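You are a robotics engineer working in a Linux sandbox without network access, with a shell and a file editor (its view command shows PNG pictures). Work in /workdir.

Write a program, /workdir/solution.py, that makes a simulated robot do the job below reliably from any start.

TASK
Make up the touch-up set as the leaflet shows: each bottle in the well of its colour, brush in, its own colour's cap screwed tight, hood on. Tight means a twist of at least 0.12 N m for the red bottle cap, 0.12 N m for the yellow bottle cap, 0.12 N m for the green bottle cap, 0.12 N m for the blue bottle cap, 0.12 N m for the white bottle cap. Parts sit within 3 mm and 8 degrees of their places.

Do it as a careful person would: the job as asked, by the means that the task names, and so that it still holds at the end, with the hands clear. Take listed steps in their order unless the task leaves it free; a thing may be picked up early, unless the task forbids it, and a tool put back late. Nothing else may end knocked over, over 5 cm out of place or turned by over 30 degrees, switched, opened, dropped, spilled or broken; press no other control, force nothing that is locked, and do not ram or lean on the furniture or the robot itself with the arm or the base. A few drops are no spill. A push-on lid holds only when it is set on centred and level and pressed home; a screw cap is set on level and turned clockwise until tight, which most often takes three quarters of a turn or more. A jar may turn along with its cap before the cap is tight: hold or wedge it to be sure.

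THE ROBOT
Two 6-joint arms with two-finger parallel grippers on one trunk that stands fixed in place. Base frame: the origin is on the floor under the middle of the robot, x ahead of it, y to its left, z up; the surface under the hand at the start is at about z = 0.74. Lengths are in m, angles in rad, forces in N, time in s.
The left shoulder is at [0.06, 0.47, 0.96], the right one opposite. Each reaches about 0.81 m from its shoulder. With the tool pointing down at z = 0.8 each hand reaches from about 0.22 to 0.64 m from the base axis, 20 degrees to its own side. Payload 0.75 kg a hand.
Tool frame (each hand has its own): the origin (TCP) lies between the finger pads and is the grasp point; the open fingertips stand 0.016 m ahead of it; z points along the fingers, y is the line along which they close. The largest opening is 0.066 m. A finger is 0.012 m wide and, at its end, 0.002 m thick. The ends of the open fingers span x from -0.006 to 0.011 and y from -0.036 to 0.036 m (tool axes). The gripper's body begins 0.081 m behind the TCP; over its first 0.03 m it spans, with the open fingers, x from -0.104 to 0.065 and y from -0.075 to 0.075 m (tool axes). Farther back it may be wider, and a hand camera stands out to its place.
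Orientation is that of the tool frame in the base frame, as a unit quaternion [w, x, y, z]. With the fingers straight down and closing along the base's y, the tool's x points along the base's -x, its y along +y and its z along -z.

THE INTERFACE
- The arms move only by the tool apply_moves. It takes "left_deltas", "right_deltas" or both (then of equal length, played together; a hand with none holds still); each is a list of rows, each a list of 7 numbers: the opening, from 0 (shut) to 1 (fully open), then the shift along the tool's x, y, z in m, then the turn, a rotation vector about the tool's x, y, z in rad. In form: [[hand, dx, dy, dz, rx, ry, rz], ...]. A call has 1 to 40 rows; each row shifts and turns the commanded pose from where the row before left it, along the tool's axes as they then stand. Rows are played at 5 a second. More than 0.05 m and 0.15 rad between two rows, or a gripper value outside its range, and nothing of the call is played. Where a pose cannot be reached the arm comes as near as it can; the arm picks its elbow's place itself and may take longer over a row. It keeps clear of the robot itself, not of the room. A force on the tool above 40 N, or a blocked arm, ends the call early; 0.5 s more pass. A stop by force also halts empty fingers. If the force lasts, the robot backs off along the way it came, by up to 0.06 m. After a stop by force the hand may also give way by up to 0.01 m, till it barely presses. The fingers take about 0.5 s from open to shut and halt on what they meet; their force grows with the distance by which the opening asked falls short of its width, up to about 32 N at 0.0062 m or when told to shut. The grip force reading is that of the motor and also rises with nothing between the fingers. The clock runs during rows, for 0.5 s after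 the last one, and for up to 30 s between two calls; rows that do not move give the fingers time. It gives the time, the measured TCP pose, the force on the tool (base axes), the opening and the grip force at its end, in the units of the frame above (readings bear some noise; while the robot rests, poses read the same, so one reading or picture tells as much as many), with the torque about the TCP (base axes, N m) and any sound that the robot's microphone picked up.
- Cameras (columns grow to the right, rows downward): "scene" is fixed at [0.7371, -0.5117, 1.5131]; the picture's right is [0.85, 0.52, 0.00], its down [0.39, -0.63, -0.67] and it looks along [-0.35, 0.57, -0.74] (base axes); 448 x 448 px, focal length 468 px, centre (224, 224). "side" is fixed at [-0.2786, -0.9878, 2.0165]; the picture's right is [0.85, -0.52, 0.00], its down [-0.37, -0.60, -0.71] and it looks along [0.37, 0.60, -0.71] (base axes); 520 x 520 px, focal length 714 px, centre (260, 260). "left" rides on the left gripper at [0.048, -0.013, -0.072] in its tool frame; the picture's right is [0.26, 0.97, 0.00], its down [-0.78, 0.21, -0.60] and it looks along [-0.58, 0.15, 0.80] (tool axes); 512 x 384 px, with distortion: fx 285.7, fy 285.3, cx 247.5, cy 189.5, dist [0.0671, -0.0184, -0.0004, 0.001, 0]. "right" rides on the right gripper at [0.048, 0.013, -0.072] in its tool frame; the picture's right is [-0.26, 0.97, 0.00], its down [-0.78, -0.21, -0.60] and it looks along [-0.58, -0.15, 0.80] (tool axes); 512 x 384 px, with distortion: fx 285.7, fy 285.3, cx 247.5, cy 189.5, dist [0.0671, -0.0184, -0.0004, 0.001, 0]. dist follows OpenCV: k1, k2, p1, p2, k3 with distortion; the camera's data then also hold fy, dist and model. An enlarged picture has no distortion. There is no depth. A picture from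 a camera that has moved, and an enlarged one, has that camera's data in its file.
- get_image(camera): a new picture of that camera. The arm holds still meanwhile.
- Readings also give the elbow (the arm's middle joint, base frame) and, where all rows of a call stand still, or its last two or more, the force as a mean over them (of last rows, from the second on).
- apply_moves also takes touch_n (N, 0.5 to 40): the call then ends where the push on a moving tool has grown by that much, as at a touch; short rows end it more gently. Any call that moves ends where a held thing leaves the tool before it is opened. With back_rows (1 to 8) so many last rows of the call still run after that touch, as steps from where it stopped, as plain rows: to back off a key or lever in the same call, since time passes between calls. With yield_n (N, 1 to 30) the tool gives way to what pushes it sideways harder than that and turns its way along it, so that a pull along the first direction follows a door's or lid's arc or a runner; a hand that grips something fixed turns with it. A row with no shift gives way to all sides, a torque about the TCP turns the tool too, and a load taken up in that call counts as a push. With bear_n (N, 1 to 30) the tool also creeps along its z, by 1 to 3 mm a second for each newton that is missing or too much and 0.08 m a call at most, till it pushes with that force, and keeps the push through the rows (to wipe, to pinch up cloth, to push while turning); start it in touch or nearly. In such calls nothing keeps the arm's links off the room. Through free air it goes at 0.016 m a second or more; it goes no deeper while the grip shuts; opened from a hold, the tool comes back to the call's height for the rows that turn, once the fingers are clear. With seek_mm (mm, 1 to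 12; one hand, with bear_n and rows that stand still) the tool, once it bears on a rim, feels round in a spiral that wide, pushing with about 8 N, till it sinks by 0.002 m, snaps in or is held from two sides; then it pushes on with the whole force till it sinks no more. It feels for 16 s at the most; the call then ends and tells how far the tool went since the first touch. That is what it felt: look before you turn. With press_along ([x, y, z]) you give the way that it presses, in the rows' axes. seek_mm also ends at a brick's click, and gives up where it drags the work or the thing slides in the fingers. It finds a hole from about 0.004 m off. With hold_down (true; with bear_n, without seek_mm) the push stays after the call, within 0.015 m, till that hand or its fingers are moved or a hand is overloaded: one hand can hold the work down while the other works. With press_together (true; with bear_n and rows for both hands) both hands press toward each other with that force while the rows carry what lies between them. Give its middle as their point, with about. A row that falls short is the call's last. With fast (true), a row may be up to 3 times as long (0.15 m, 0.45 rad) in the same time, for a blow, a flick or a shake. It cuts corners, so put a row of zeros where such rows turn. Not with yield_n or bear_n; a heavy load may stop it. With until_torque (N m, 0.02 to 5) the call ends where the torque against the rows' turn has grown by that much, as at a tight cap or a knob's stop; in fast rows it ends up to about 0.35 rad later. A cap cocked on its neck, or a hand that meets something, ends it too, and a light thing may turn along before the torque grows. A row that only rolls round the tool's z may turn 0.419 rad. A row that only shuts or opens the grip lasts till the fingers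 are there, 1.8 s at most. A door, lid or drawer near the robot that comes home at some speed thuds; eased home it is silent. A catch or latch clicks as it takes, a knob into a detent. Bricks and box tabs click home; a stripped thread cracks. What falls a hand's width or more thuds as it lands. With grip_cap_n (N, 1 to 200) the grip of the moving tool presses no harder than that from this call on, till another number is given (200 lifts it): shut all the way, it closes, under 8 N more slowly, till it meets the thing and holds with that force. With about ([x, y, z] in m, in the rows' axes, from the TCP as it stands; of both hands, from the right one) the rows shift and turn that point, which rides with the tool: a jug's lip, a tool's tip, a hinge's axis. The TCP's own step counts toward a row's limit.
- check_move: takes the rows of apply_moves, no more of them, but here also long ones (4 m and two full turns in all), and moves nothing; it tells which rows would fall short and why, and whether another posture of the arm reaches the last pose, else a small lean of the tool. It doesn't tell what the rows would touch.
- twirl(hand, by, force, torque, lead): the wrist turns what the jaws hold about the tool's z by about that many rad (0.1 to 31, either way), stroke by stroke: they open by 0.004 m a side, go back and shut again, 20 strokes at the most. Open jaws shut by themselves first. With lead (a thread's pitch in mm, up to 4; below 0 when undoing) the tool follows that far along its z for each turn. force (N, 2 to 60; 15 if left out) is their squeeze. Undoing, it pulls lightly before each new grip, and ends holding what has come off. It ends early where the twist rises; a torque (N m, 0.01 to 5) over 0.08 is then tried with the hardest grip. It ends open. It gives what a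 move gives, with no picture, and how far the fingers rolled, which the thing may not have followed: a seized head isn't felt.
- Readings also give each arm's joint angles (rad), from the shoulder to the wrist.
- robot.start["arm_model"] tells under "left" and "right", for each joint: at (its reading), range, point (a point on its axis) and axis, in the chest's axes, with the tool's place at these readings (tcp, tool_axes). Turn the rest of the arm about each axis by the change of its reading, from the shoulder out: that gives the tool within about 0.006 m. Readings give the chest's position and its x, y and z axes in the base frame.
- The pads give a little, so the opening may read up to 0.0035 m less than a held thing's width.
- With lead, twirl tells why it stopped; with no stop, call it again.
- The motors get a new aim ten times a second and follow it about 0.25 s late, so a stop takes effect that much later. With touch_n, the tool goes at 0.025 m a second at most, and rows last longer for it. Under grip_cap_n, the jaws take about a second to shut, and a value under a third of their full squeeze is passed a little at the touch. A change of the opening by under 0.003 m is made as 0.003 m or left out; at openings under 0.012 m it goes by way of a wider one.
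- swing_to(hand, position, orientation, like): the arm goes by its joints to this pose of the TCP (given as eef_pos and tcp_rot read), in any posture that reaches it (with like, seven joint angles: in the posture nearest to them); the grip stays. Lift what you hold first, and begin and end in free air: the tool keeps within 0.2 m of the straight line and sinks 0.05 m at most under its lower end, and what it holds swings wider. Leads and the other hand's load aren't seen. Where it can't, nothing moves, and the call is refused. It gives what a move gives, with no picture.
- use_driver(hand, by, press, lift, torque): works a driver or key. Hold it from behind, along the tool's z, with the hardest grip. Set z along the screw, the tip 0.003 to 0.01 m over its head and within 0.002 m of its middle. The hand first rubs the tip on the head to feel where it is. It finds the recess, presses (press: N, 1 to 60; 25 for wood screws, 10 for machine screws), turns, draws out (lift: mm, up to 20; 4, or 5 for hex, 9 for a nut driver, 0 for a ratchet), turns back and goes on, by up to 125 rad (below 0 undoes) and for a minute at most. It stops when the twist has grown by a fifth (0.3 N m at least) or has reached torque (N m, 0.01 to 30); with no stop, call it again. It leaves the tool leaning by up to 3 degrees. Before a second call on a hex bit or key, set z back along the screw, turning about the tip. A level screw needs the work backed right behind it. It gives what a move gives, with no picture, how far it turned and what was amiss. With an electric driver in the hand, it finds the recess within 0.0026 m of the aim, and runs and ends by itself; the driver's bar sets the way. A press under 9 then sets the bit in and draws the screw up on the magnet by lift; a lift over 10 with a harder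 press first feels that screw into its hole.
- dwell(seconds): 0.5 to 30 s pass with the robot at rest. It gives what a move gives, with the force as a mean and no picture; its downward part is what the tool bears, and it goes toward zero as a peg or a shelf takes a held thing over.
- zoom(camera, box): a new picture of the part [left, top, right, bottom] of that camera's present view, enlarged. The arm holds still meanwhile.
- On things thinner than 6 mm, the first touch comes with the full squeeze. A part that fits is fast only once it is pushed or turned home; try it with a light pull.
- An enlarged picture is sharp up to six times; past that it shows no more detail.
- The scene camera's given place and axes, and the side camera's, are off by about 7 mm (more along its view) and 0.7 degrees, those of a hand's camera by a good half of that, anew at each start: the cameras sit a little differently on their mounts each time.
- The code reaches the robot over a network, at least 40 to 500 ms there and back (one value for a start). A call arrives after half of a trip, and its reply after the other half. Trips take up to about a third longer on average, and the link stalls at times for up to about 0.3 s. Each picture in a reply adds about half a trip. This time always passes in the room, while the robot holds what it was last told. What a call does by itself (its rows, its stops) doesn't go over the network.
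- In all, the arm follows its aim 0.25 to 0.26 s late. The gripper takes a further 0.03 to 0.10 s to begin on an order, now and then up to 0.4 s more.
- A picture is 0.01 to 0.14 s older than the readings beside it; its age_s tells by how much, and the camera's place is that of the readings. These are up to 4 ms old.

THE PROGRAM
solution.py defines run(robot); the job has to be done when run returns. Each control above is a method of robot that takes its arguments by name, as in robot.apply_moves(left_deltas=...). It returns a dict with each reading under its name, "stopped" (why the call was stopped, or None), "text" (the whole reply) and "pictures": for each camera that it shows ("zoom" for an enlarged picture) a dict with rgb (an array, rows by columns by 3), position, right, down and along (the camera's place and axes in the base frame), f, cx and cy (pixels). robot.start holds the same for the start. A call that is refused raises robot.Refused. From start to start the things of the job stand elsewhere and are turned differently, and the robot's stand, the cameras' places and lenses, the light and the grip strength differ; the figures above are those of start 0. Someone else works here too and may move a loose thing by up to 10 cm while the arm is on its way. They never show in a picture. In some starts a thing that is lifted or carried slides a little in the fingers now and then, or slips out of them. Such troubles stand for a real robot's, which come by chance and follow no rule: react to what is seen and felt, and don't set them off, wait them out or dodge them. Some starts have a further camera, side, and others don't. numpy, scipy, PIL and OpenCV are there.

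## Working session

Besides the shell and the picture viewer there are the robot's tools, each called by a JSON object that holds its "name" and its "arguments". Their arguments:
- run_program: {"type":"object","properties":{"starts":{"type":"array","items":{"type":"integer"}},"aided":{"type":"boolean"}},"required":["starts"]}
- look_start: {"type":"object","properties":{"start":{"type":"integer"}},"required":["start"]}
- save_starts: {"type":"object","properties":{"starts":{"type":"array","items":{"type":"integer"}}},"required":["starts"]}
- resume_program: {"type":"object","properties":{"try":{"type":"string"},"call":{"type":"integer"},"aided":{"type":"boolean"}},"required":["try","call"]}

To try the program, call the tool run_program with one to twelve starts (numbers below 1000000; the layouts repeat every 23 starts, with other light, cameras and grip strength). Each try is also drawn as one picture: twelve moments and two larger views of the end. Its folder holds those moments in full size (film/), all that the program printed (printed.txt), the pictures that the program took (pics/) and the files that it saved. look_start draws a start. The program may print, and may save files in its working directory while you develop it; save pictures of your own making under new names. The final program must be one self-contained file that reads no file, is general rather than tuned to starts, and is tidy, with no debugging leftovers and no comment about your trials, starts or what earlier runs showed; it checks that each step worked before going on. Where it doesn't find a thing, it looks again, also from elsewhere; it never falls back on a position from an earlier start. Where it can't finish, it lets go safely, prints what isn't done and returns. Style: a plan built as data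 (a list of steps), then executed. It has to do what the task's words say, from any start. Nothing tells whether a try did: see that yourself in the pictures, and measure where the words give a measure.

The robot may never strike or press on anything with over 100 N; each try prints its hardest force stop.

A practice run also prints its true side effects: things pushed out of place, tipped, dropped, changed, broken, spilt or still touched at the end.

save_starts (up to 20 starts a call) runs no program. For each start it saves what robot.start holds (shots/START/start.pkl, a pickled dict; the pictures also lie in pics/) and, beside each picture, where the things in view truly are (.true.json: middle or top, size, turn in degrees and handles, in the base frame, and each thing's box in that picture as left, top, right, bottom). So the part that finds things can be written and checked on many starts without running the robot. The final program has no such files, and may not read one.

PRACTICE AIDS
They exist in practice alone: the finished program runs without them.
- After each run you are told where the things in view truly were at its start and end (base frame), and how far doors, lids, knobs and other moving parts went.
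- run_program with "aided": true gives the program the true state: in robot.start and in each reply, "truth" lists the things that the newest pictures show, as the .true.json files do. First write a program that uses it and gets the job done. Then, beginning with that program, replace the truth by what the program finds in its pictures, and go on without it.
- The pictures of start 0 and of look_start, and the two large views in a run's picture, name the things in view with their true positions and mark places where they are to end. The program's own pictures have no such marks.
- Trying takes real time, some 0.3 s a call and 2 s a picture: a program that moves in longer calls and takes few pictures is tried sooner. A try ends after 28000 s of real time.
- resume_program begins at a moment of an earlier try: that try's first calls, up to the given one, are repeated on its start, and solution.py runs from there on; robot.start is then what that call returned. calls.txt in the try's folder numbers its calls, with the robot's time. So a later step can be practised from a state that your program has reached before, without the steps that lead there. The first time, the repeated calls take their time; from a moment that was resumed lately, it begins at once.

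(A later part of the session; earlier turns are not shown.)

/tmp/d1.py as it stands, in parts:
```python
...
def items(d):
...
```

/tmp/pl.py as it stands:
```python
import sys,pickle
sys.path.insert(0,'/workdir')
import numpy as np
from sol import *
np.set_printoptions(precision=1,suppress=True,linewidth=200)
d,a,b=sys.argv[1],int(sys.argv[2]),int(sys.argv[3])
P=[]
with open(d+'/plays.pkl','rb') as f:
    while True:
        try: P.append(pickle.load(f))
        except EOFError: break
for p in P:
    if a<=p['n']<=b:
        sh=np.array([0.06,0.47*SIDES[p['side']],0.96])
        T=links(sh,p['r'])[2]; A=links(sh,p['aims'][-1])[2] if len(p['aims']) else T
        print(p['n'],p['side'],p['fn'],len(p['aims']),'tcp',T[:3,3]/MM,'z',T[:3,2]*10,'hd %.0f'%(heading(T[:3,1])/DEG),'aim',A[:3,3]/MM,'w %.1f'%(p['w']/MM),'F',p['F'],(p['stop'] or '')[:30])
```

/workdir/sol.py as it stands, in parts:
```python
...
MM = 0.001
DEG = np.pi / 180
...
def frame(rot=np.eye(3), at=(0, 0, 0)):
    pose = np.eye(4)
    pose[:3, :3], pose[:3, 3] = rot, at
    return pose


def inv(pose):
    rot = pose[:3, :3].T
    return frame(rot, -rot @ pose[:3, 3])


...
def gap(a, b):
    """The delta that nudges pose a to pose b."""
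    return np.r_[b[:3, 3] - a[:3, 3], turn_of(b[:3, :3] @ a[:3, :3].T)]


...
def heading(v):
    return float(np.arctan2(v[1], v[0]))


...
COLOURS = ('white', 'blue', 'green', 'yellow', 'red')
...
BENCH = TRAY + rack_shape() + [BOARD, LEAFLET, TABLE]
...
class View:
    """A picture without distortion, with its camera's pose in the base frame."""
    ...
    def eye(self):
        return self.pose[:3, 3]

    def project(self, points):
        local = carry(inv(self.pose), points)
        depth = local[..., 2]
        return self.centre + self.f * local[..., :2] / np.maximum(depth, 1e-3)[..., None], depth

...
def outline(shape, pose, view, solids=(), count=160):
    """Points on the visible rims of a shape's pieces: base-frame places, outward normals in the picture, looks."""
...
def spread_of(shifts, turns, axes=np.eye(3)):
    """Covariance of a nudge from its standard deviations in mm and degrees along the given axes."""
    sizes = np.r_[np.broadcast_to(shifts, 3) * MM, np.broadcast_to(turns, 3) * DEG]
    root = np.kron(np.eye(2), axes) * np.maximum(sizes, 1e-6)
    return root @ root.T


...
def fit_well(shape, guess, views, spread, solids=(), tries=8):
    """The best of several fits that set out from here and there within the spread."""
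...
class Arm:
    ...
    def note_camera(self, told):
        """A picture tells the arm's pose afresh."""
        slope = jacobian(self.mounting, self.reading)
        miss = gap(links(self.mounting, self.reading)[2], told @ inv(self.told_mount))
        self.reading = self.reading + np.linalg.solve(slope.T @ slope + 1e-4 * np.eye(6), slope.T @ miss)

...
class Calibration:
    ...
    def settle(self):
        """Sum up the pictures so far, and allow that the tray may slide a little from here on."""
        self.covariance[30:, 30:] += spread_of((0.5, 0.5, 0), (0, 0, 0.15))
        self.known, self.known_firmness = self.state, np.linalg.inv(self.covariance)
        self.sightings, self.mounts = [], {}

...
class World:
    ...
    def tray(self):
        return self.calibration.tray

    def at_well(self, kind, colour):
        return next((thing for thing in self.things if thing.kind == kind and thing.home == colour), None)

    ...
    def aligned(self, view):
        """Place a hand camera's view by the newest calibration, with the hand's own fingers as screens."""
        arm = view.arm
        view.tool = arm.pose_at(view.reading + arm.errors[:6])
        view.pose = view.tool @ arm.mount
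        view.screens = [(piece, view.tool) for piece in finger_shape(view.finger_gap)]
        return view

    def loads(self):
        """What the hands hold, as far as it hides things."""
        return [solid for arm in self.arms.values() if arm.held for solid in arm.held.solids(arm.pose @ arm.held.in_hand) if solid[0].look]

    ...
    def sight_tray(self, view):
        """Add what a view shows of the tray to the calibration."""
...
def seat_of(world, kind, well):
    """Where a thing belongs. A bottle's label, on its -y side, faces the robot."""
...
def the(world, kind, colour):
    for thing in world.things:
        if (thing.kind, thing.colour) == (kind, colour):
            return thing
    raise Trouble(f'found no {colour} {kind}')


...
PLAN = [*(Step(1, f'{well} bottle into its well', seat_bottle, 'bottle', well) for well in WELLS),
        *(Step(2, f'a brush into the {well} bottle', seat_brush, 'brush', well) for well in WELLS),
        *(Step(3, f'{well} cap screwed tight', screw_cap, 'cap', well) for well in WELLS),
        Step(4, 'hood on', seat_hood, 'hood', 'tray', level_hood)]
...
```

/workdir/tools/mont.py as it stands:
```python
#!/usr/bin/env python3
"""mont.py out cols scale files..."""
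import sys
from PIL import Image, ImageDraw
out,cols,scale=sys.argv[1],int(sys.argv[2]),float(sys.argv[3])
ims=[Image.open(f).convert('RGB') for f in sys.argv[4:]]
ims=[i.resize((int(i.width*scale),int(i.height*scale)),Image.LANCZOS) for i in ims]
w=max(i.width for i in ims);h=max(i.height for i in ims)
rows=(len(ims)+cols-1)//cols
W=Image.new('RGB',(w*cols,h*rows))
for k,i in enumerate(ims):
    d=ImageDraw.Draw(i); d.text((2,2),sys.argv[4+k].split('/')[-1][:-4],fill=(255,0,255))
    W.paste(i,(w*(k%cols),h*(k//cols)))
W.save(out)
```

```bash
cd /workdir; for s in 334; do echo == $s; awk '/step white cap/{f=1} /step hood/{f=0} f' runs/048_start$s/log.txt | grep -v "tray [01]\.\|^\[[0-9 ]*s cpu[0-9]*\]     \|fixed" | cut -c1-170 | head -100; done
```

```text
== 334
[475 964s cpu141] step white cap screwed tight
[475 964s cpu141] plan white cap 13.9 right w26 tilt45>45 to [ 0.489 -0.074  0.829] checks 4
[478 973s cpu142] pic 105 locate white cap 0.07 82 0.08 [-4.5 -0.5 -0.   0.   0.  -1.3] | untold
[480 976s cpu143] pic 106 locate white cap 0.08 57 0.10 [39.3 33.8  0.7 -0.1 -0.  16.7] | untold
[480 976s cpu143] TROUBLE white cap screwed tight: the white cap is not where it was
[489 1000s cpu143] pic 107 locate white bottle 0.72 56 0.65 [-0.3 -0.2  0.5  0.1  0.1 -0.3] | untold
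[489 1000s cpu143] pic 108 locate white cap 0.14 175 0.13 [-2.2 -5.9 -0.3  0.  -0.   0. ] | untold
[489 1000s cpu144] pic 109 locate white cap 0.12 129 0.13 [-1.6 -4.2 -0.2  0.  -0.  -0.1] | untold
[489 1000s cpu144] pic 110 locate white cap 0.21 178 0.18 [-3.1 -5.7 -1.5  3.6  2.8 -0. ] | untold
[489 1000s cpu145] pic 111 locate brush 0.67 65 0.48 [ 0.1  1.1  0.8 -0.  -0.  -0. ] | untold
[540 1088s cpu159] find red cap 1.03
[540 1088s cpu160] find dark hood 0.90
[540 1088s cpu161] find white cap 0.75
[544 1102s cpu161] orient red cap [nan 0.6] after 3
[544 1102s cpu161] orient white cap [1.8 nan] after 0
[544 1102s cpu161] survey tray [490.1  24.5 782. ] -0.8 missing []
[544 1102s cpu161] step red cap screwed tight
[544 1102s cpu161] plan red cap 10.1 left w26 tilt0>0 to [0.492 0.124 0.829] checks 4
[547 1111s cpu161] pic 134 locate red cap 1.00 60 0.99 [-0.4  0.1 -0.8  0.1  0.   0. ] | untold
[549 1114s cpu161] at grip [-0.8 -1.4  0.3 -0.3 -0.1 -0.2]
[550 1115s cpu161] take red cap width 24.1 of 26.0 open 42
[553 1120s cpu161] pic 135 load red cap 0.97 71 1 [ 0.8 -0.3  0.5  0.  -0.3  0. ] | untold
[555 1120s cpu162] pic 137 locate red bottle 0.95 49 0.92 [-0.8 -0.3  0.   0.   0.1 -0.6] | untold
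[556 1123s cpu162] steer z 27 miss [-1.9 -0.1 -2. ] F [-2.1  1.9  1.6]
[557 1124s cpu162] steer z 14 miss [-0.2  1.  -1.5] F [ 2.3 -0.9  2. ]
[558 1126s cpu162] steer z 4 miss [1.3 0.7 6.3] F [ 4.7 -2.9 16. ]
[558 1126s cpu162] cap [2.1 0.8 4.8]
[559 1131s cpu162] cap [0.3 0.9 1.1]
[559 1131s cpu162] cap [0.3 0.9 1.1]
[562 1133s cpu163] pic 138 locate red cap 0.77 90 0.68 [ 0.1  0.7  0.4 -0.  -0.1 -0. ] | untold
[564 1139s cpu163] pic 139 locate red cap 0.73 90 0.64 [-0.5 -0.2  0.1 -0.  -0.1 -0.1] | untold
[564 1139s cpu163] strokes left 28 tilt 0
[567 1149s cpu163] stroke 202 of 202.5 from 0 None w 24.4 T [-0.1  -0.09  0.08] F [ 2.2 -2.1  0. ] h 5.5
[571 1164s cpu163] stroke 202 of 202.5 from 0 None w 24.1 T [0.06 0.09 0.06] F [ 6.7 -4.9  2.6] h 4.2
[575 1180s cpu163] stroke 203 of 202.5 from 0 None w 24.4 T [-0.01  0.1  -0.02] F [ 6.  -5.6  2.1] h 2.8
[579 1196s cpu163] stroke 199 of 202.5 from 0 stopped in row 28 (left hand): the torqu w 24.3 T [ 0.04 -0.03 -0.02] F [-0.3 -0.9  1.7] h 1.5
[585 1209s cpu163] stroke 1 of 82.5 from 6 stopped in row 8 (left hand): the torque w 24.4 T [-0.12 -0.1  -0.05] F [-0.1 -0.6  3.2] h 0.2
[591 1216s cpu163] stroke -1 of 60.0 from 3 stopped in row 5 (left hand): the torque w 24.4 T [-0.04 -0.08 -0.07] F [ 0.8 -0.7  2.9] h 0.1
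[596 1222s cpu163] stroke 6 of 37.5 from 0 stopped in row 4 (left hand): the torque w 24.6 T [ 0.01  0.23 -0.16] F [ 4.8 -3.9  5.3] h 0.2
[602 1229s cpu164] pic 140 locate red cap 0.48 90 0.38 [-0.3 -1.6  0.1 -0.  -0.   0.2] | untold
[602 1229s cpu164] pic 141 locate red cap 0.77 91 0.71 [ 0.2  0.5  0.2 -0.  -0.1 -0. ] | untold
[602 1229s cpu164] step white cap screwed tight
[602 1229s cpu164] plan white cap 13.8 right w26 tilt37>53 to [ 0.489 -0.076  0.829] checks 4
[605 1238s cpu164] pic 142 locate white cap 0.42 82 0.27 [ 2.8 -5.4 -0.6 -0.  -0.   0.4] | untold
[607 1240s cpu165] pic 143 locate white cap 0.43 83 0.30 [ 2.7 -5.5 -0.4 -0.1 -0.1  0.3] | untold
[607 1240s cpu165] TROUBLE white cap screwed tight: the white cap is not where it was
[616 1264s cpu166] pic 144 locate white bottle 0.68 55 0.61 [ 1.  -0.7  0.1  0.   0.1 -0.9] | untold
[616 1264s cpu166] pic 145 locate white cap 0.27 186 0.19 [-5.1 -1.2 -0.2  0.   0.  -0. ] | untold
[616 1264s cpu166] pic 146 locate white cap 0.18 173 0.18 [-1.3 -4.3 -0.1  0.   0.  -0. ] | untold
[616 1264s cpu167] pic 147 locate white cap 0.25 181 0.15 [-3.9 -5.4 -1.6  2.8  5.7  0. ] | untold
[616 1264s cpu167] pic 148 locate brush 0.61 65 0.46 [-0.2  1.   0.5  0.  -0.   0.1] | untold
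[667 1351s cpu183] find dark hood 0.92
[667 1351s cpu184] find white cap 0.75
[667 1351s cpu184] orient white cap [1.5 nan] after 0
[667 1351s cpu184] survey tray [490.9  24.  782. ] -1.0 missing []
[667 1351s cpu184] step white cap screwed tight
[667 1351s cpu184] plan white cap 13.9 right w26 tilt37>53 to [ 0.49  -0.076  0.829] checks 4
[669 1367s cpu184] pic 171 locate white cap 0.42 83 0.29 [ 2.8 -5.2 -0.6 -0.  -0.   0.5] | untold
[671 1369s cpu185] pic 172 locate white cap 0.41 84 0.27 [ 2.9 -5.5 -0.4 -0.1 -0.   0.5] | untold
[673 1373s cpu185] at grip [ 0.3 -0.3 -0.6  0.1  0.1 -0.3]
[674 1374s cpu185] take white cap width 24.1 of 26.0 open 42
[677 1383s cpu185] pic 173 load white cap 0.98 78 1 [ 3.8  0.3  1.8  0.1 -0.5  0.1] | untold
[679 1383s cpu186] pic 175 locate white bottle 0.81 53 0.62 [-0.3  0.7 -0.5  0.  -0.1  0.7] | untold
[680 1386s cpu186] steer z 27 miss [ 2.6 -1.2  0.6] F [1.7 1.3 1.9]
[681 1387s cpu186] steer z 14 miss [ 2.   0.4 -0.3] F [2.1 0.6 1.9]
[682 1388s cpu186] steer z 3 miss [1.8 1.2 4.4] F [ 1.1 -2.5  6.4]
[682 1388s cpu186] cap [0.8 1.7 2.9]
[683 1394s cpu186] cap [ 1.5 -0.5 -0.4]
[683 1394s cpu186] cap [ 1.5 -0.5 -0.4]
[686 1396s cpu186] pic 176 locate white cap 0.88 95 0.82 [ 2.  -0.6 -0.7  0.1  0.1  0.1] | untold
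[688 1404s cpu186] pic 177 locate white cap 0.94 96 0.90 [ 0.6  0.3 -0.1  0.   0.1  0.1] | untold
[688 1404s cpu186] strokes right 21 tilt 15
[690 1407s cpu186] TROUBLE white cap screwed tight: lost the grip on the white cap
[700 1431s cpu186] pic 178 locate white bottle 0.75 55 0.69 [-0.2  0.9  0.1  0.1  0.1 -0.4] | untold
[700 1431s cpu187] pic 179 locate white cap 0.69 192 0.64 [ 0.3 -0.   0.2  0.   0.  -0.1] | untold
[751 1519s cpu205] find dark hood 0.92
[751 1519s cpu205] survey tray [490.6  25.  782. ] -0.94 missing []
[751 1519s cpu205] step white cap screwed tight
[753 1534s cpu205] pic 202 locate white cap 0.93 96 0.88 [ 0.2  0.3 -0.7  0.1  0.1  0.1] | untold
[753 1534s cpu205] strokes right 21 tilt 15
[756 1541s cpu205] stroke 150 of 150.0 from 0 None w 24.6 T [0.13 0.02 0.06] F [-8.7 -9.8  7.3] h 4.5
[760 1553s cpu205] stroke 149 of 150.0 from 0 None w 24.4 T [ 0.1  -0.02  0.11] F [-9.2 -8.3  8. ] h 3.5
[764 1566s cpu205] stroke 149 of 150.0 from 0 None w 24.4 T [ 0.01 -0.1   0.07] F [ -7.9 -10.1   9.1] h 2.5
[768 1579s cpu205] stroke 150 of 150.0 from 0 None w 24.3 T [-0.02 -0.06  0.05] F [ -8.2 -10.6   8.6] h 1.5
[772 1591s cpu205] stroke 149 of 150.0 from 0 None w 24.3 T [0.01 0.11 0.06] F [ -9.2 -10.2   7.7] h 0.5
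[776 1601s cpu205] stroke 44 of 150.0 from 0 stopped in row 8 (right hand): the torqu w 24.4 T [ 0.06 -0.13 -0.1 ] F [-8.2 -6.4 -1.6] h -0.0
[782 1610s cpu205] stroke -3 of 82.5 from 6 stopped in row 8 (right hand): the torqu w 24.3 T [ 0.02 -0.16 -0.04] F [-8.1 -5.8 -0.9] h -0.0
[788 1618s cpu205] stroke -9 of 60.0 from 3 stopped in row 3 (right hand): the torqu w 24.4 T [ 0.01 -0.12 -0.02] F [-10.1  -7.7  -0.9] h 0.0
[793 1623s cpu206] stroke 15 of 37.5 from 0 stopped in row 3 (right hand): the torqu w 24.4 T [ 0.02 -0.15 -0.07] F [-10.5  -6.4  -0.9] h 0.1
[799 1630s cpu206] pic 203 locate white cap 0.48 95 0.35 [ 1.2 -4.6 -0.6  0.   0.1 -0. ] | untold
[799 1630s cpu206] pic 204 locate white cap 0.88 64 0.83 [ 1.  -0.8 -0.4 -0.   0.1  0. ] | untold
```

```bash
cd /workdir; python3 /tmp/pl.py runs/048_start334 687 693 | cut -c1-220; for s in 342; do echo == $s; awk '/step yellow cap/{f=1} /step hood/{f=0} f' runs/048_start$s/log.txt | grep -v "tray [01]\.\|^\[[0-9 ]*s cpu[0-9]*\]     \|fixed\|stroke" | cut -c1-150 | head -120; done
```

```text
687 right ['follow', 'travel', 'screw_cap'] 31 tcp [495.  -82.4 896.6] z [-1.7  2.8 -9.5] hd -149 aim [491.6 -79.1 904.7] w 34.1 F [-12.1  -9.5  -1.2] 
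689 right ['follow', 'slide', 'screw_cap'] 4 tcp [492.1 -68.5 866. ] z [-1.6  3.  -9.4] hd -149 aim [485.2 -67.9 858.8] w 34.8 F [ 7.7  2.3 18.1] 
690 right ['grip', 'stroke', 'wind'] 1 tcp [491.5 -66.9 867.1] z [-1.6  3.  -9.4] hd -149 aim [485.2 -67.9 858.8] w 0.0 F [-0.7 -1.2 11.4] 
691 right ['grip', 'free_hand', 'recover'] 1 tcp [494.4 -66.4 867.8] z [-1.4  3.1 -9.4] hd -149 aim [485.2 -67.9 858.8] w 10.9 F [-2.4 -2.  10.2] 
692 right ['follow', 'slide', 'free_hand'] 4 tcp [501.1 -77.  912.5] z [-1.4  3.1 -9.4] hd -149 aim [500.3 -76.4 947.6] w 12.0 F [-1.2 -0.5 -4.2] 
693 right ['follow', 'travel', 'park'] 17 tcp [ 264.9 -418.6 1000.6] z [ -0.1   0.7 -10. ] hd 103 aim [ 261.6 -420.5 1003. ] w 12.0 F [5.  0.8 1.1] 
== 342
[442 877s cpu184] step yellow cap screwed tight
[442 877s cpu184] plan yellow cap 10.0 right w26 tilt0>0 to [ 0.438 -0.253  0.766] checks 3
[442 877s cpu184] plan yellow cap 10.0 right w26 tilt0>0 to [ 0.438 -0.253  0.766] checks 3
[442 877s cpu184] plan yellow cap 13.1 right w26 tilt38>37 to [0.486 0.084 0.829] checks 4
[444 881s cpu184] pic 121 locate yellow cap 1.00 60 1.00 [-1.  -0.8  0.3 -0.1  0.1 -0.2] | untold
[446 884s cpu184] at grip [ 0.1 -0.3 -0.9 -0.1  0.1  0.4]
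[447 884s cpu184] take yellow cap width 24.3 of 26.0 open 42
[450 892s cpu184] pic 122 load yellow cap 0.94 66 1 [-1.1 -0.3 -1.3 -0.1  0.2 -0.1] | untold
[452 892s cpu185] pic 124 locate yellow bottle 0.73 33 0.69 [-1.6 -3.7  0.   0.1 -0.1 -0.9] | untold
[453 895s cpu185] steer z 27 miss [ 0.2 -0.1 -0.8] F [2.2 1.5 2.8]
[454 896s cpu185] steer z 14 miss [2.2 0.8 8.9] F [-5.5 -7.3  8.1]
[455 897s cpu185] steer z 43 miss [ 0.2  1.3 -0.3] F [ 0.7 -0.2 -4.9]
[456 897s cpu186] pic 125 load yellow cap 0.88 66 1 [ 0.1  0.1  0.2  0.1 -0.1  0. ] | untold
[458 897s cpu186] pic 127 locate yellow bottle 0.00 0 0.00 [ 0.1 -0.5 -0.   0.   0.  -0.3] | untold
[459 900s cpu186] steer z 27 miss [-2.3  1.8 -1.7] F [1.6 1.1 3.7]
[460 901s cpu186] steer z 14 miss [-0.2  3.8  7.9] F [ 3.6  4.7 11. ]
[461 902s cpu186] steer z 42 miss [ 1.  -0.1  0.2] F [-1.   0.6 -5.3]
[462 902s cpu186] pic 128 load yellow cap 0.87 65 1 [-0.1  0.  -0.4 -0.1 -1.5 -0.1] | untold
[464 902s cpu187] pic 130 locate yellow bottle 0.00 0 0.00 [-0.4 -0.   0.   0.   0.   2.9] | untold
[465 905s cpu187] steer z 27 miss [-1.5  0.6 -2.6] F [-1.3 -2.1  2.2]
[466 906s cpu187] steer z 14 miss [0.4 1.6 9.1] F [-1.6  0.   7.8]
[467 908s cpu187] steer z 43 miss [ 1.6 -0.4 -0.9] F [ 0.1  1.1 -5.1]
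[468 908s cpu187] pic 131 load yellow cap 0.85 65 1 [ 0.   0.   0.1 -0.1  0.3 -0.1] | untold
[470 908s cpu188] pic 133 locate yellow bottle 0.80 10 0.69 [ 0.3 -0.4 -0.   0.1 -0.   0.2] | untold
[471 910s cpu188] steer z 27 miss [-0.2  1.1 -0.5] F [1.4 1.7 3.9]
[472 911s cpu188] steer z 14 miss [2.1 2.2 9.1] F [ 4.5  3.7 10.3]
[473 912s cpu188] steer z 43 miss [-0.3  0.2  0.6] F [ 0.7  0.1 -3.5]
[474 912s cpu188] pic 134 load yellow cap 0.85 65 1 [-0.   0.  -0.1 -0.  -0.1 -0.1] | untold
[476 912s cpu188] pic 136 locate yellow bottle 0.00 0 0.00 [-0.5 -0.9  0.   0.   0.   0.8] | untold
[477 915s cpu188] steer z 27 miss [-0.8  2.1  2. ] F [-8.  -8.4  0.9]
[478 916s cpu189] steer z 14 miss [1.2 2.4 9.3] F [1.3 2.8 7.8]
[479 917s cpu189] steer z 43 miss [ 0.4 -0.6 -0.5] F [ 0.1  0.1 -4.6]
[480 917s cpu189] pic 137 load yellow cap 0.83 65 1 [ 0.   0.   0.1 -0.   0.4 -0.1] | untold
[482 917s cpu190] pic 139 locate yellow bottle 0.00 0 0.00 [ 0.4 -0.7 -0.   0.1  0.   0.5] | untold
[483 920s cpu190] steer z 27 miss [-0.2  0.2 -1.7] F [-0.2 -0.2  1.7]
[484 921s cpu190] steer z 14 miss [0.8 1.6 9.2] F [-0.8 -1.8  8.3]
[485 923s cpu190] steer z 43 miss [-0.1  1.5  0.1] F [ 0.3 -0.3 -4.3]
[486 923s cpu190] pic 140 load yellow cap 0.88 64 1 [-0.   0.  -0.1  0.  -0.2 -0. ] | untold
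[488 923s cpu191] pic 142 locate yellow bottle 0.00 0 0.00 [ 0.  -0.7  0.4 -0.1 -0.1 -0.9] | untold
[489 926s cpu191] steer z 27 miss [ 0.1 -0.2  1.1] F [-8.6 -9.4  2. ]
[490 927s cpu191] steer z 14 miss [3.3 0.  8.2] F [1.  0.6 6.1]
[491 928s cpu191] steer z 42 miss [0.4 0.8 1.7] F [ 5.2  5.2 -3.9]
[492 928s cpu191] pic 143 load yellow cap 0.92 64 1 [ 0.   0.   0.   0.   0.1 -0. ] | untold
[494 928s cpu191] pic 145 locate yellow bottle 0.91 11 0.80 [ 0.2 -0.4 -0.   0.1 -0.   0.2] | untold
[495 930s cpu191] steer z 27 miss [-0.3  0.8  0.5] F [11.6 11.5 -2. ]
[496 931s cpu191] steer z 14 miss [0.9 2.1 9.1] F [-0.4 -1.1  8. ]
[497 933s cpu191] steer z 43 miss [ 0.9 -1.1 -1.8] F [ 0.9  0.5 -4.4]
[498 933s cpu191] pic 146 load yellow cap 0.94 64 1 [-0.   0.  -0.1 -0.1 -0.3 -0.1] | untold
[500 933s cpu192] pic 148 locate yellow bottle 0.00 0 0.00 [0. 0. 0. 0. 0. 0.] | untold
[501 935s cpu192] steer z 27 miss [ 0.1 -0.1 -0.4] F [-8.8 -9.4  1. ]
[502 937s cpu192] steer z 14 miss [2.7 1.6 9.7] F [3.2 2.7 7.7]
[503 938s cpu192] steer z 44 miss [-0.8  0.7  1.4] F [-1.4 -1.3 -4.2]
[504 938s cpu192] pic 149 load yellow cap 0.84 65 1 [ 0.   0.   0.   0.   0.2 -0. ] | untold
[506 938s cpu193] pic 151 locate yellow bottle 0.00 0 0.00 [ 0.6 -1.2 -0.4  0.7  0.1 -1.4] | untold
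[507 940s cpu193] steer z 27 miss [1.8 0.6 2. ] F [-3.2 -3.3  2.3]
[508 942s cpu193] steer z 14 miss [2.2 3.3 9.2] F [5.9 5.  9.9]
[509 943s cpu193] steer z 43 miss [-1.2  0.4 -1.9] F [ 0.8 -0.7 -3.8]
[509 943s cpu193] TROUBLE yellow cap screwed tight: the yellow cap would not go in
[513 952s cpu193] pic 152 load yellow cap 1.00 64 1 [-0.3  0.  -0.2 -0.1 -1.7 -0.1] | untold
[515 954s cpu193] down [ 0.2  0.4 -0.5  0.2 -0.2 -0.2]
[526 976s cpu193] pic 153 locate yellow bottle 0.89 55 0.84 [ 1.   0.1  0.5 -0.   0.1 -0.9] | untold
[526 976s cpu194] pic 154 locate yellow cap 0.22 193 0.20 [ 1.5  1.  -0.  -0.  -0.  -0. ] | untold
[526 976s cpu194] pic 155 locate yellow cap 0.19 140 0.18 [-3.5  4.6 -0.  -0.  -0.  -0.1] | untold
[526 976s cpu195] pic 156 locate yellow cap 0.26 183 0.24 [-5.3  3.4 -2.9 -2.8  2.8 -0. ] | untold
[526 976s cpu195] pic 157 locate brush 0.92 64 0.90 [ 0.4  0.9  0.8 -0.  -0.  -0.1] | untold
[573 1057s cpu209] find green cap 0.97
[573 1057s cpu210] find yellow cap 0.97
[573 1057s cpu210] find red cap 1.02
[573 1057s cpu211] find dark hood 0.90
[573 1057s cpu212] find white cap 0.71
[573 1057s cpu212] orient green cap [nan 0.6] after 0
[573 1057s cpu212] orient yellow cap [nan -0.] after 0
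[573 1057s cpu212] orient red cap [nan 0.3] after 0
[573 1057s cpu212] orient white cap [ nan -0.1] after 0
[573 1057s cpu212] survey tray [488.6  30.8 782. ] 0.21 missing []
[573 1057s cpu212] step white cap screwed tight
[573 1057s cpu212] plan white cap 10.0 right w26 tilt0>0 to [ 0.483 -0.224  0.766] checks 3
[573 1057s cpu212] plan white cap 10.1 right w26 tilt8>7 to [ 0.487 -0.067  0.829] checks 4
[575 1069s cpu212] pic 179 locate white cap 0.97 62 0.94 [ 0.6  0.9 -0.1 -0.   0.1  1.3] | untold
[577 1072s cpu212] at grip [ 0.3  0.1  1.   0.   0.2 -0.1]
[578 1072s cpu212] take white cap width 24.3 of 26.0 open 42
[581 1076s cpu212] pic 180 load white cap 0.97 76 1 [-1.1  0.  -0.4  0.   0.2  0. ] | untold
[583 1076s cpu213] pic 182 locate white bottle 0.60 55 0.52 [ 2.6 -1.8  0.  -0.1  0.2  1.1] | untold
[584 1078s cpu213] steer z 27 miss [0.2 0.1 0.4] F [1.7 2.3 3. ]
[585 1079s cpu213] steer z 14 miss [-0.2 -0.5  0.1] F [2.3 1.9 2.2]
[586 1080s cpu213] steer z 4 miss [ 0.  -0.8  2.2] F [0.9 0.3 8.1]
[586 1080s cpu213] cap [-0.  -0.9  0.7]
[586 1080s cpu213] cap [-0.  -0.9  0.7]
[586 1080s cpu213] cap [-0.  -0.9  0.7]
[589 1083s cpu213] pic 183 locate white cap 0.86 85 0.76 [-0.5 -0.8  0.5 -0.1  0.2  0.1] | untold
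[591 1086s cpu213] pic 184 locate white cap 0.95 96 0.92 [-0.   0.   0.6 -0.  -0.   0.2] | untold
[637 1182s cpu214] pic 185 locate white cap 0.47 96 0.41 [ 0.8 -4.1 -0.5 -0.1  0.1  0. ] | untold
[637 1182s cpu214] pic 186 locate white cap 0.75 96 0.69 [ 0.6 -1.   0.6 -0.   0.  -0.4] | untold
[637 1182s cpu214] step red cap screwed tight
[637 1182s cpu214] plan red cap 10.0 right w26 tilt0>0 to [ 0.468 -0.239  0.766] checks 3
[637 1182s cpu214] plan red cap 10.0 right w26 tilt0>0 to [ 0.468 -0.239  0.766] checks 3
[637 1182s cpu215] plan red cap 16.6 left w26 tilt45>45 to [0.487 0.136 0.829] checks 4
[640 1191s cpu215] pic 187 locate red cap 0.99 62 0.99 [ 0.3  1.1  0.3 -0.1  0.1 -0.5] | untold
[642 1194s cpu215] at grip [-1.7  0.2 -1.4  0.2  0.5 -0.5]
[643 1194s cpu215] take red cap width 24.3 of 26.0 open 42
[646 1199s cpu215] pic 188 load red cap 0.77 70 1 [ 1.2  0.6 -0.1  0.3 -1.   0.3] | untold
[648 1199s cpu216] pic 190 locate red bottle 0.54 19 0.45 [-1.6  0.2  0.1 -0.  -0.1  0.5] | untold
[649 1202s cpu216] steer z 27 miss [ 0.8  1.8 -1. ] F [ 1.5 -0.4  2.6]
[650 1203s cpu216] steer z 14 miss [ 2.3 -1.   7.9] F [-0.9  2.   8.6]
[651 1204s cpu216] steer z 42 miss [ 1.  -0.6  1.9] F [-0.2 -0.2 -4.3]
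[652 1204s cpu216] pic 191 load red cap 0.84 75 1 [-0.2  0.2  0.6 -0.1  1.  -0.1] | untold
[654 1204s cpu217] pic 193 locate red bottle 0.62 27 0.48 [-1.3  0.4  0.1 -0.  -0.1  0.3] | untold
[655 1207s cpu217] steer z 27 miss [ 0.6  1.6 -1.5] F [ 1.9 -0.6  3.3]
[656 1208s cpu217] steer z 14 miss [ 1.9 -0.5  7.6] F [-1.6  2.2  8.3]
[657 1210s cpu217] steer z 42 miss [0.6 0.1 0.1] F [ 0.8  0.6 -4.6]
[658 1210s cpu217] pic 194 load red cap 0.80 75 1 [-0.   0.1 -0.  -0.2 -0.2 -0.2] | untold
[660 1210s cpu218] pic 196 locate red bottle 0.51 23 0.30 [-0.2  0.5  0.  -0.  -0.  -0.1] | untold
[661 1212s cpu218] steer z 27 miss [-1.7 -0.9 -1.2] F [ 0.2 -0.4  3.2]
[662 1213s cpu218] steer z 14 miss [ 1.8 -1.6  6.7] F [-6.7  3.6  7. ]
[663 1214s cpu218] steer z 42 miss [1.4 0.1 1.5] F [-0.7 -0.3 -3.6]
[664 1214s cpu218] pic 197 load red cap 0.81 75 1 [-0.   0.   0.1 -0.2  0.1 -0.2] | untold
[666 1214s cpu219] pic 199 locate red bottle 0.58 22 0.39 [-0.2  0.7 -0.  -0.  -0.   0.1] | untold
[667 1217s cpu219] steer z 27 miss [ 0.1  1.4 -1.2] F [ 0.6 -0.3  2.6]
[668 1218s cpu219] steer z 14 miss [ 1.8 -0.5  7.2] F [-1.8  2.8  9.4]
[669 1220s cpu219] steer z 42 miss [0.5 0.3 0.2] F [ 0.3 -0.7 -4. ]
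```

```bash
cd /workdir; awk '/^\[669 /{f=1} /step hood/{f=0} f' runs/048_start342/log.txt | grep -v "tray [01]\.\|^\[[0-9 ]*s cpu[0-9]*\]     \|fixed\|stroke\|steer z 4[23]\|steer z 27\|find \|orient\|locate red cap 0.[12]" | cut -c1-130 | head -70; grep "tray [01]\." runs/048_start342/log.txt | awk -F'[][ ]' '$2>440 && $2<520' | cut -c1-80 | tr '\n' ';'; python3 tools/mont.py /tmp/m.png 4 0.6 runs/048_start342/tr/{0122,0123,0124,0126,0188,0189,0190,0193}.jpg
```

```text
[670 1220s cpu219] pic 200 load red cap 0.81 75 1 [ 0.   0.   0.  -0.1  0.  -0.1] | untold
[672 1220s cpu220] pic 202 locate red bottle 0.61 24 0.53 [-0.1 -1.8 -0.1  0.   0.   0.1] | untold
[674 1224s cpu220] steer z 14 miss [ 1.7 -1.7  7.7] F [1.  0.4 7.6]
[676 1225s cpu220] pic 203 load red cap 0.79 74 1 [ 0.1  0.1  0.  -0.1 -0.  -0. ] | untold
[678 1225s cpu221] pic 205 locate red bottle 0.65 27 0.43 [-0.   1.1 -0.  -0.  -0.  -0.1] | untold
[680 1229s cpu221] steer z 14 miss [ 1.7 -0.6  7.2] F [-1.   1.8  9.1]
[682 1230s cpu221] pic 206 load red cap 0.89 75 1 [ 0.   0.   0.  -0.1  0.  -0.1] | untold
[684 1230s cpu222] pic 208 locate red bottle 0.80 12 0.40 [-0.8  0.1 -0.  -0.  -0.  -0.3] | untold
[686 1234s cpu222] steer z 14 miss [ 1.9 -0.7  7.2] F [1.  2.5 8.8]
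[688 1235s cpu222] pic 209 load red cap 0.77 76 1 [-0.  0.  0. -0.  0. -0.] | untold
[690 1235s cpu223] pic 211 locate red bottle 0.54 21 0.33 [-0.1  0.3  0.  -0.  -0.   0.1] | untold
[692 1239s cpu223] steer z 14 miss [ 2.6 -1.5  7.4] F [-0.4  2.1  9. ]
[694 1240s cpu223] pic 212 load red cap 0.91 76 1 [ 0.  0. -0. -0. -0. -0.] | untold
[696 1240s cpu224] pic 214 locate red bottle 0.77 13 0.51 [-0.6 -1.3  0.   0.  -0.   0.2] | untold
[698 1244s cpu224] steer z 14 miss [ 2.1 -0.9  6.8] F [ 0.4 -0.1  7.2]
[700 1246s cpu224] pic 215 load red cap 0.79 75 1 [ 0.2  0.   0.1 -0.   1.6 -0. ] | untold
[702 1246s cpu225] pic 217 locate red bottle 0.56 28 0.38 [ 0.1 -0.9  0.   0.   0.   0. ] | untold
[704 1249s cpu225] steer z 14 miss [ 1.4 -1.5  6.9] F [-0.3  1.8  8.8]
[705 1251s cpu225] TROUBLE red cap screwed tight: the red cap would not go in
[709 1257s cpu225] pic 218 load red cap 0.99 75 1 [ 0.4 -0.   0.6  0.1  0.1  0. ] | untold
[711 1259s cpu225] down [ 0.3  0.1 -0.3 -0.2  0.2 -0.2]
[720 1277s cpu226] pic 219 locate red bottle 0.78 51 0.71 [ 2.  -3.8  0.4  0.1  0.1  2.2] | untold
[720 1277s cpu227] pic 223 locate brush 0.77 65 0.56 [ 1.4 -0.8  0.5 -0.  -0.   0. ] | untold
[766 1356s cpu244] survey tray [489.3  30.9 782. ] -0.09 missing []
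[766 1356s cpu244] step green cap screwed tight
[766 1356s cpu244] plan green cap 10.0 right w26 tilt0>0 to [ 0.377 -0.149  0.766] checks 3
[766 1356s cpu244] plan green cap 10.0 right w26 tilt0>0 to [ 0.377 -0.149  0.766] checks 3
[766 1356s cpu244] plan green cap 12.0 right w26 tilt30>30 to [0.489 0.033 0.829] checks 4
[768 1366s cpu244] pic 245 locate green cap 1.00 61 1.00 [ 0.9  0.5 -0.2  0.   0.   0.5] | untold
[770 1369s cpu244] at grip [-0.1  0.  -0.9 -0.1 -0.2 -0.3]
[771 1370s cpu244] take green cap width 24.3 of 26.0 open 42
[774 1375s cpu244] pic 246 load green cap 0.96 71 1 [ 0.5  0.  -0.5  0.   0.3  0. ] | untold
[776 1375s cpu244] pic 248 locate green bottle 0.00 0 0.00 [-0.5 -2.4 -0.7 -1.   0.6  0.3] | untold
[778 1378s cpu245] steer z 14 miss [ 0.4 -0.1 -1.8] F [-3.1 -3.   1.2]
[779 1380s cpu245] steer z 4 miss [0.6 2.1 6.8] F [3.1 1.  9.6]
[779 1380s cpu245] cap [-0.8 -0.3  5.3]
[780 1385s cpu245] cap [ 0.5  0.4 -0.1]
[780 1385s cpu245] cap [ 0.5  0.4 -0.1]
[783 1387s cpu245] pic 249 locate green cap 0.73 86 0.69 [-0.2 -1.5  0.2  0.   0.   0.1] | untold
[786 1396s cpu245] pic 250 locate green cap 0.90 102 0.86 [-0.2 -1.5 -0.6  0.  -0.1 -0.3] | untold
[836 1498s cpu246] pic 251 locate green cap 0.45 103 0.37 [-5.7  0.7 -0.9  0.1 -0.  -0.1] | untold
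[836 1498s cpu246] pic 252 locate green cap 0.74 103 0.63 [-0.  -1.7 -0.5  0.  -0.  -0.1] | untold
[836 1498s cpu246] step yellow cap screwed tight
[836 1498s cpu246] plan yellow cap 10.0 right w26 tilt0>0 to [ 0.377 -0.149  0.766] checks 3
[836 1498s cpu247] plan yellow cap 13.2 right w26 tilt38>37 to [0.489 0.081 0.829] checks 4
[839 1506s cpu247] pic 253 locate yellow cap 1.00 62 1.00 [ 0.5  0.6 -0.1  0.   0.1 -0. ] | untold
[841 1508s cpu247] at grip [ 1.1  0.6  1.2 -0.  -0.2 -0.1]
[842 1509s cpu247] take yellow cap width 24.3 of 26.0 open 42
[845 1516s cpu247] pic 254 load yellow cap 0.87 69 1 [ 0.2  0.  -0.8  0.   0.3  0. ] | untold
[847 1516s cpu247] pic 256 locate yellow bottle 0.58 15 0.46 [-4.1 -0.4  0.2  0.1 -0.2 -1. ] | untold
[849 1520s cpu247] steer z 14 miss [1.9 1.4 7.2] F [1.4 2.2 5.3]
[850 1521s cpu248] steer z 4 miss [-0.   1.1  2.7] F [1.8 2.5 3.6]
[850 1521s cpu248] cap [-0.4  1.   1.2]
[850 1521s cpu248] cap [-0.4  1.   1.2]
[850 1521s cpu248] cap [-0.4  1.   1.2]
[853 1524s cpu248] pic 257 locate yellow cap 0.74 89 0.69 [-1.3 -0.2  0.3  0.1  0.  -0. ] | untold
[856 1532s cpu248] pic 258 locate yellow cap 0.83 93 0.80 [ 0.3 -0.7 -0.1  0.1  0.1  0.2] | untold
[902 1625s cpu249] pic 259 locate yellow cap 0.50 93 0.38 [-2.9 -1.3 -0.5 -0.   0.  -0. ] | untold
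[902 1625s cpu249] pic 260 locate yellow cap 0.96 61 0.92 [-0.7 -0.  -0.2  0.1 -0.   0.1] | untold
[902 1625s cpu249] step red cap screwed tight
[902 1625s cpu249] plan red cap 15.9 left w26 tilt45>45 to [0.491 0.13  0.829] checks 4
[904 1630s cpu249] pic 261 locate red cap 0.98 61 0.97 [-0.1 -0.3 -0.3 -0.   0.1 -1.3] | untold
[906 1632s cpu250] at grip [-0.2 -0.   0.3 -0.  -0.1  0.1]
[907 1633s cpu250] take red cap width 24.3 of 26.0 open 42
[911 1645s cpu250] pic 262 load red cap 0.92 73 1 [0.7 0.9 0.4 0.3 0.  0.3] | untold
[913 1645s cpu251] pic 264 locate red bottle 0.99 44 0.98 [-2.6  1.7 -0.1 -0.1 -0.  -2.3] | untold
[915 1649s cpu251] steer z 14 miss [-0.  -0.2 -0.6] F [-0.9 -1.4  2. ]
[916 1650s cpu251] steer z 4 miss [ 0.  -2.6  6.4] F [-1.3  1.   9.8]
[916 1650s cpu251] cap [ 0.2 -1.9  4.9]
[917 1655s cpu251] cap [ 0.1 -2.3  0.4]
[451 892s cpu185] pic 123 tray 0.86 66 0.81;[457 897s cpu186] pic 126 tray 0.78 71 0.75;[463 902s cpu187] pic 129 tray 0.80 75 0.76;[469 908s cpu187] pic 132 tray 0.80 64 0.75;[475 912s cpu188] pic 135 tray 0.75 70 0.71;[481 917s cpu190] pic 138 tray 0.83 69 0.78;[487 923s cpu191] pic 141 tray 0.81 67 0.76;[493 928s cpu191] pic 144 tray 0.81 65 0.76;[499 933s cpu192] pic 147 tray 0.78 73 0.74;[505 938s cpu193] pic 150 tray 0.76 70 0.72;
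```

View /tmp/m.png

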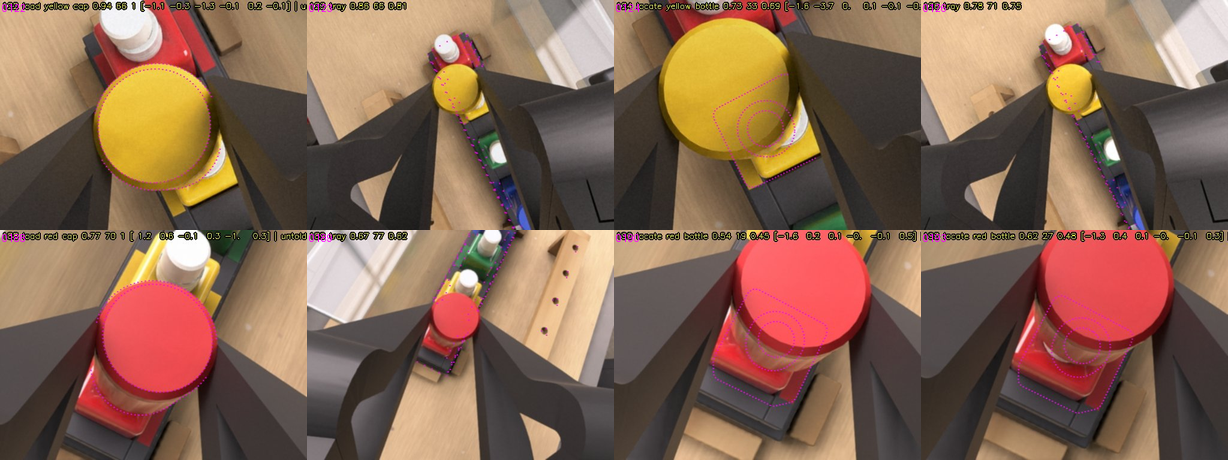

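```bash
cd /workdir; cat > /tmp/rel.py <<'P'
import sys,os,glob,pickle,re
os.chdir('/tmp'); src=open('/workdir/sol.py').read(); exec(compile(src,'sol','exec'),globals())
np.set_printoptions(precision=1,suppress=True,linewidth=200)
def load(path):
    class U(pickle.Unpickler):
        def persistent_load(s,i): return None if i=='ROBOT' else PLAN[int(i[4:])] if i.startswith('STEP') else globals()[i]
    return U(open(path,'rb')).load()[0]
for d in sys.argv[1:]:
    print(d[-3:]); worst=[]
    for f in sorted(glob.glob('/workdir/'+d+'/ck/*.pkl')):
        w,done=load(f)
        offs={t.home[:3]:((t.at-seat_of(w,'bottle',t.home)[:3,3])[:2]/MM) for t in w.things if t.kind=='bottle' and t.home}
        if len(sys.argv)==2: print(f[-8:-4],w.tray[:2,3]/MM,round(heading(w.tray[:3,0])/DEG,2),*['%s%s'%kv for kv in offs.items()])
        elif len(offs)==5: worst.append(max(map(length,offs.values())))
    if worst: print(np.array(worst))
P
python3 /tmp/rel.py runs/048_start342; python3 /tmp/rel.py runs/048_start3* | paste - -
```

```text
342
0097 [489.4  31.7] 0.26
0116 [489.6  32.2] 0.18 gre[0.1 2.5]
0132 [489.9  32.7] 0.14 blu[-2.1  1.6] gre[-0.2  2. ]
0150 [489.1  32.5] 0.04 blu[-1.2  1.9] gre[0.6 2.3] yel[-0.6 -0.4]
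0178 [489.1  32.5] 0.04 blu[-1.2  1.9] gre[0.6 2.3] yel[-0.6 -0.4] whi[-0.3  0.1]
0194 [489.1  32.5] 0.04 blu[-1.2  1.9] gre[0.6 2.3] yel[-0.6 -0.4] red[1.4 1.8] whi[-0.3  0.1]
0212 [489.1  32.5] 0.04 blu[-1.2  1.9] gre[-2.8  2.4] yel[-0.6 -0.4] red[1.4 1.8] whi[-0.3  0.1]
0231 [489.1  32.5] 0.04 blu[-0.9  0.6] gre[-2.8  2.4] yel[-0.6 -0.4] red[1.4 1.8] whi[-0.3  0.1]
0250 [489.1  32.5] 0.04 blu[-0.9  0.6] gre[-2.8  2.4] yel[-3.2  1.9] red[1.4 1.8] whi[-0.3  0.1]
0282 [489.1  32.5] 0.04 blu[-0.9  0.6] gre[-2.8  2.4] yel[-3.2  1.9] red[1.4 1.8] whi[-2.4  1. ]
0313 [489.1  32.5] 0.04 blu[-0.9  0.6] gre[-2.8  2.4] yel[-3.2  1.9] red[-2.4  3.1] whi[-2.4  1. ]
0374 [489.5  32. ] 0.09 blu[-1.3  1. ] yel[-3.6  2.3] red[-2.7  3.5] whi[-2.9  1.4] gre[-0.9  1.1]
0442 [489.5  32. ] 0.09 blu[0.3 0.6] yel[-3.6  2.3] red[-2.7  3.5] whi[-2.9  1.4] gre[-0.9  1.1]
0573 [488.6  30.8] 0.21 blu[1.  1.8] red[-1.7  4.7] whi[-2.2  2.6] gre[-0.   2.3] yel[0.8 0. ]
0637 [489.1  30.9] 0.2 blu[0.5 1.7] red[-2.2  4.6] whi[-0.   0.8] gre[-0.5  2.2] yel[ 0.3 -0. ]
0766 [489.3  30.9] -0.09 blu[0.6 1.7] whi[0.3 0.8] gre[-0.7  2.2] yel[-0.1 -0. ] red[ 1.5 -0.9]
0836 [489.5  30.8] -0.04 blu[0.4 1.8] whi[0.  0.9] gre[-0.9  2.3] yel[-0.3  0.1] red[ 1.4 -0.8]
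0902 [488.7  31.2] 0.05 blu[1.1 1.5] whi[0.7 0.5] gre[-0.1  2. ] yel[ 0.6 -0.3] red[ 2.4 -1.2]
0961 [488.7  31.2] 0.05 blu[1.1 1.5] whi[0.7 0.5] gre[-0.1  2. ] yel[ 0.6 -0.3] red[-0.2  0.6]
331	[2.6 2.6 2.6 2.6 2.2 1.9 1.9 3.5 3.2 2.5 2.5]
332	[1.9 1.5 1.4 1.4 1.6 1.6 1.3 1.3 1.6 1.6 1.6]
333	[1.9 1.9 1.9 1.9 2.5 2.5 2.2 1.9 2.6 1.6 3.  1.8 1.8]
334	[2.2 1.6 1.6 1.2 2.1 2.1 2.3 2.3 1.8 1.6 1.6 1.9 1.4 1.4]
335	[2.  1.8 2.2 2.2 2.6 2.2 2.5 2.5 3.1 2.5 2.5]
336	[3.1 2.6 2.5 2.5 1.1 1.1 0.9 0.7 1.  0.8 0.8]
337	[1.5 1.6 1.6 1.5 1.5 1.5 1.6 1.8 1.9 2.4 2.5]
338	[2.1 2.1 2.1 2.1 2.1 2.1 1.4 2.2 3.6 2.9 2.8]
339	[1.7 2.7 2.7 2.7 2.7 2.7 2.6 1.9 2.9 2.9 2.1]
340	[1.2 1.4 1.5 1.5 1.5 2.1 1.6 1.3 1.6 2.1 2.4]
341	[1.8 1.7 1.5 1.5 1.2 1.3 1.3 1.6 2.3 2.  2.1]
342	[2.3 3.7 3.7 3.7 3.7 4.  4.5 4.5 5.  5.1 2.3 2.5 2.7 2. ]
```

```bash
cd /workdir; ls runs/048_start342/pics | sed -n '1,3p'; ls runs/048_start342/pics | grep -c png; ls runs/048_start342/pics | grep png | awk -F_ '$1>=120 && $1<=132' | tr '\n' ' '; sed -n '444,456p' runs/048_start342/calls.txt | tr '\n' ';'; cat $(ls runs/048_start342/pics/*.json | sed -n 20p)
```

```text
000_left.json
000_left.png
000_right.json
298
121_zoom.png 128_zoom.png 129_zoom.png 444 881.0 s zoom;445 882.3 s apply_moves;446 883.5 s apply_moves;447 884.5 s apply_moves;448 885.9 s apply_moves;449 891.9 s apply_moves;450 891.9 s zoom;451 892.0 s zoom;452 893.1 s zoom;453 894.6 s apply_moves;454 895.9 s apply_moves;455 897.4 s apply_moves;456 897.5 s zoom;{"position": [0.3025, 0.2437, 1.0095], "right": [-0.0399, 0.9981, -0.0479], "down": [0.5744, 0.0622, 0.8162], "along": [0.8176, 0.005, -0.5758], "f": 292.6, "cx": 251.9, "cy": 189.4, "age_s": 0.121}
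```

```bash
cd /workdir; ls runs/048_start342/pics | grep png | tr '\n' ' ' | cut -c1-700; echo; awk '$1<=452 && /zoom/' runs/048_start342/calls.txt | wc -l; grep -c zoom runs/048_start342/calls.txt
```

```text
000_left.png 000_right.png 000_scene.png 000_side.png 004_zoom.png 006_zoom.png 011_zoom.png 014_zoom.png 015_zoom.png 016_zoom.png 018_zoom.png 021_zoom.png 023_zoom.png 026_zoom.png 028_zoom.png 031_zoom.png 033_zoom.png 036_zoom.png 038_zoom.png 041_zoom.png 045_zoom.png 047_zoom.png 050_zoom.png 053_zoom.png 055_zoom.png 057_zoom.png 060_zoom.png 063_zoom.png 065_zoom.png 068_zoom.png 070_zoom.png 071_zoom.png 072_zoom.png 073_zoom.png 074_zoom.png 078_zoom.png 082_zoom.png 083_zoom.png 086_zoom.png 089_zoom.png 091_zoom.png 094_zoom.png 095_zoom.png 097_zoom.png 100_zoom.png 1023_zoom.png 1026_zoom.png 1027_zoom.png 102_zoom.png 1033_zoom.png 1045_zoom.png 1050_zoom.png 105_zoom.png 106

149
294
```

```bash
cd /workdir; cat > /tmp/off.py <<'P'
import sys,os,glob,pickle,re,json
from PIL import Image
os.chdir('/tmp'); src=open('/workdir/sol.py').read(); exec(compile(src,'sol','exec'),globals())
np.set_printoptions(precision=1,suppress=True,linewidth=200)
def load(path):
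    class U(pickle.Unpickler):
        def persistent_load(s,i): return None if i=='ROBOT' else PLAN[int(i[4:])] if i.startswith('STEP') else globals()[i]
    return U(open(path,'rb')).load()[0]
def pics(d):
    fs=sorted(glob.glob(d+'/pics/*_zoom.png'),key=lambda f:int(os.path.basename(f).split('_')[0]))
    calls=[int(l.split()[0]) for l in open(d+'/calls.txt') if l.split()[-1]=='zoom']
    return dict(zip(calls,fs))
def plays(d):
    out=[]
    with open(d+'/plays.pkl','rb') as f:
        while True:
            try: out.append(pickle.load(f))
            except EOFError: return out
def view_at(w,d,call,P=None,F=None):
    f=(F or pics(d))[call]; p=json.load(open(f[:-3]+'json')); p['rgb']=np.array(Image.open(f))[:,:,:3]
    pl=[q for q in (P or plays(d)) if q['n']<call][-1]; arm=w.arms[pl['side']]; arm.reading,arm.width=pl['r'],pl['w']
    v=View(p); arm.note_camera(v.told); v.arm,v.reading,v.finger_gap=arm,arm.reading,arm.width
    return w.aligned(v)
def draw(v,items,out,solids=()):
    im=np.clip(v.rgb,0,255).astype(np.uint8)[:,:,::-1].copy(); im=cv2.resize(im,None,fx=2,fy=2)
    for shape,pose,col in items:
        for u in v.project(outline(shape,pose,v,solids,300)[0])[0]: cv2.circle(im,tuple(((u*2+.5)*16).astype(int)),14,col,-1,cv2.LINE_AA,4)
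    cv2.imwrite(out,im)
P
cat > /tmp/o1.py <<'P'
exec(open('/tmp/off.py').read())
d='/workdir/runs/048_start342'
for ck,col,call in (('0442','yellow',450),('0637','red',646)):
    w,_=load(d+'/ck/%s.pkl'%ck); cap=the(w,'cap',col)
    v=view_at(w,d,call); arm=v.arm
    fit=fit_well(cap.shape,frame(np.eye(3),seat_of(w,'cap',col)[:3,3]+Z*.047),[v],spread_of(3,2)); print('cap',fit.support,(fit.pose[:3,3]-seat_of(w,'bottle',col)[:3,3])/MM,fit.pose[:3,2]*57)
    cap.in_hand=inv(v.tool)@fit.pose; arm.held=cap
    v=view_at(w,d,call+1); t0=w.tray; p0=arm.pose; w.calibration.settle(); w.sight_tray(v); print('tray',gap(t0,w.tray)[:3]/MM,'hand',gap(p0,arm.pose)[:3]/MM)
    items=[(BENCH,w.tray,(255,0,255))]
    for c in COLOURS:
        b=w.at_well('bottle',c); b.pose=seat_of(w,'bottle',c); br=w.at_well('brush',c); br.pose=seat_of(w,'brush',c)
        items+=[(b.shape,b.pose,(0,255,0)),(br.shape[:2],br.pose,(255,0,0))]
    draw(v,items,'/tmp/o_%s.png'%col,w.loads())
    v=view_at(w,d,call+2); draw(v,items,'/tmp/p_%s.png'%col,w.loads())
P
python3 /tmp/o1.py; python3 - <<'P'
import cv2,numpy as np
a=[cv2.imread('/tmp/o_%s.png'%c)[0:640,200:840] for c in ('yellow','red')]; b=[cv2.resize(cv2.imread('/tmp/p_%s.png'%c),(640,480)) for c in ('yellow','red')]
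cv2.imwrite('/tmp/m.png',np.vstack([np.hstack(a),np.hstack(b)]))
P
```

```text
cap 0.9334532472595058 [-5.4  1.6 81.6] [-0.3 -0.4 57. ]
tray [-0.9 -0.5  0. ] hand [ 0.6 -0.2  0.2]
cap 0.7979184727635666 [-1.1  5.7 78.3] [ 0.5  0.1 57. ]
tray [0. 0. 0.] hand [0. 0. 0.]
```

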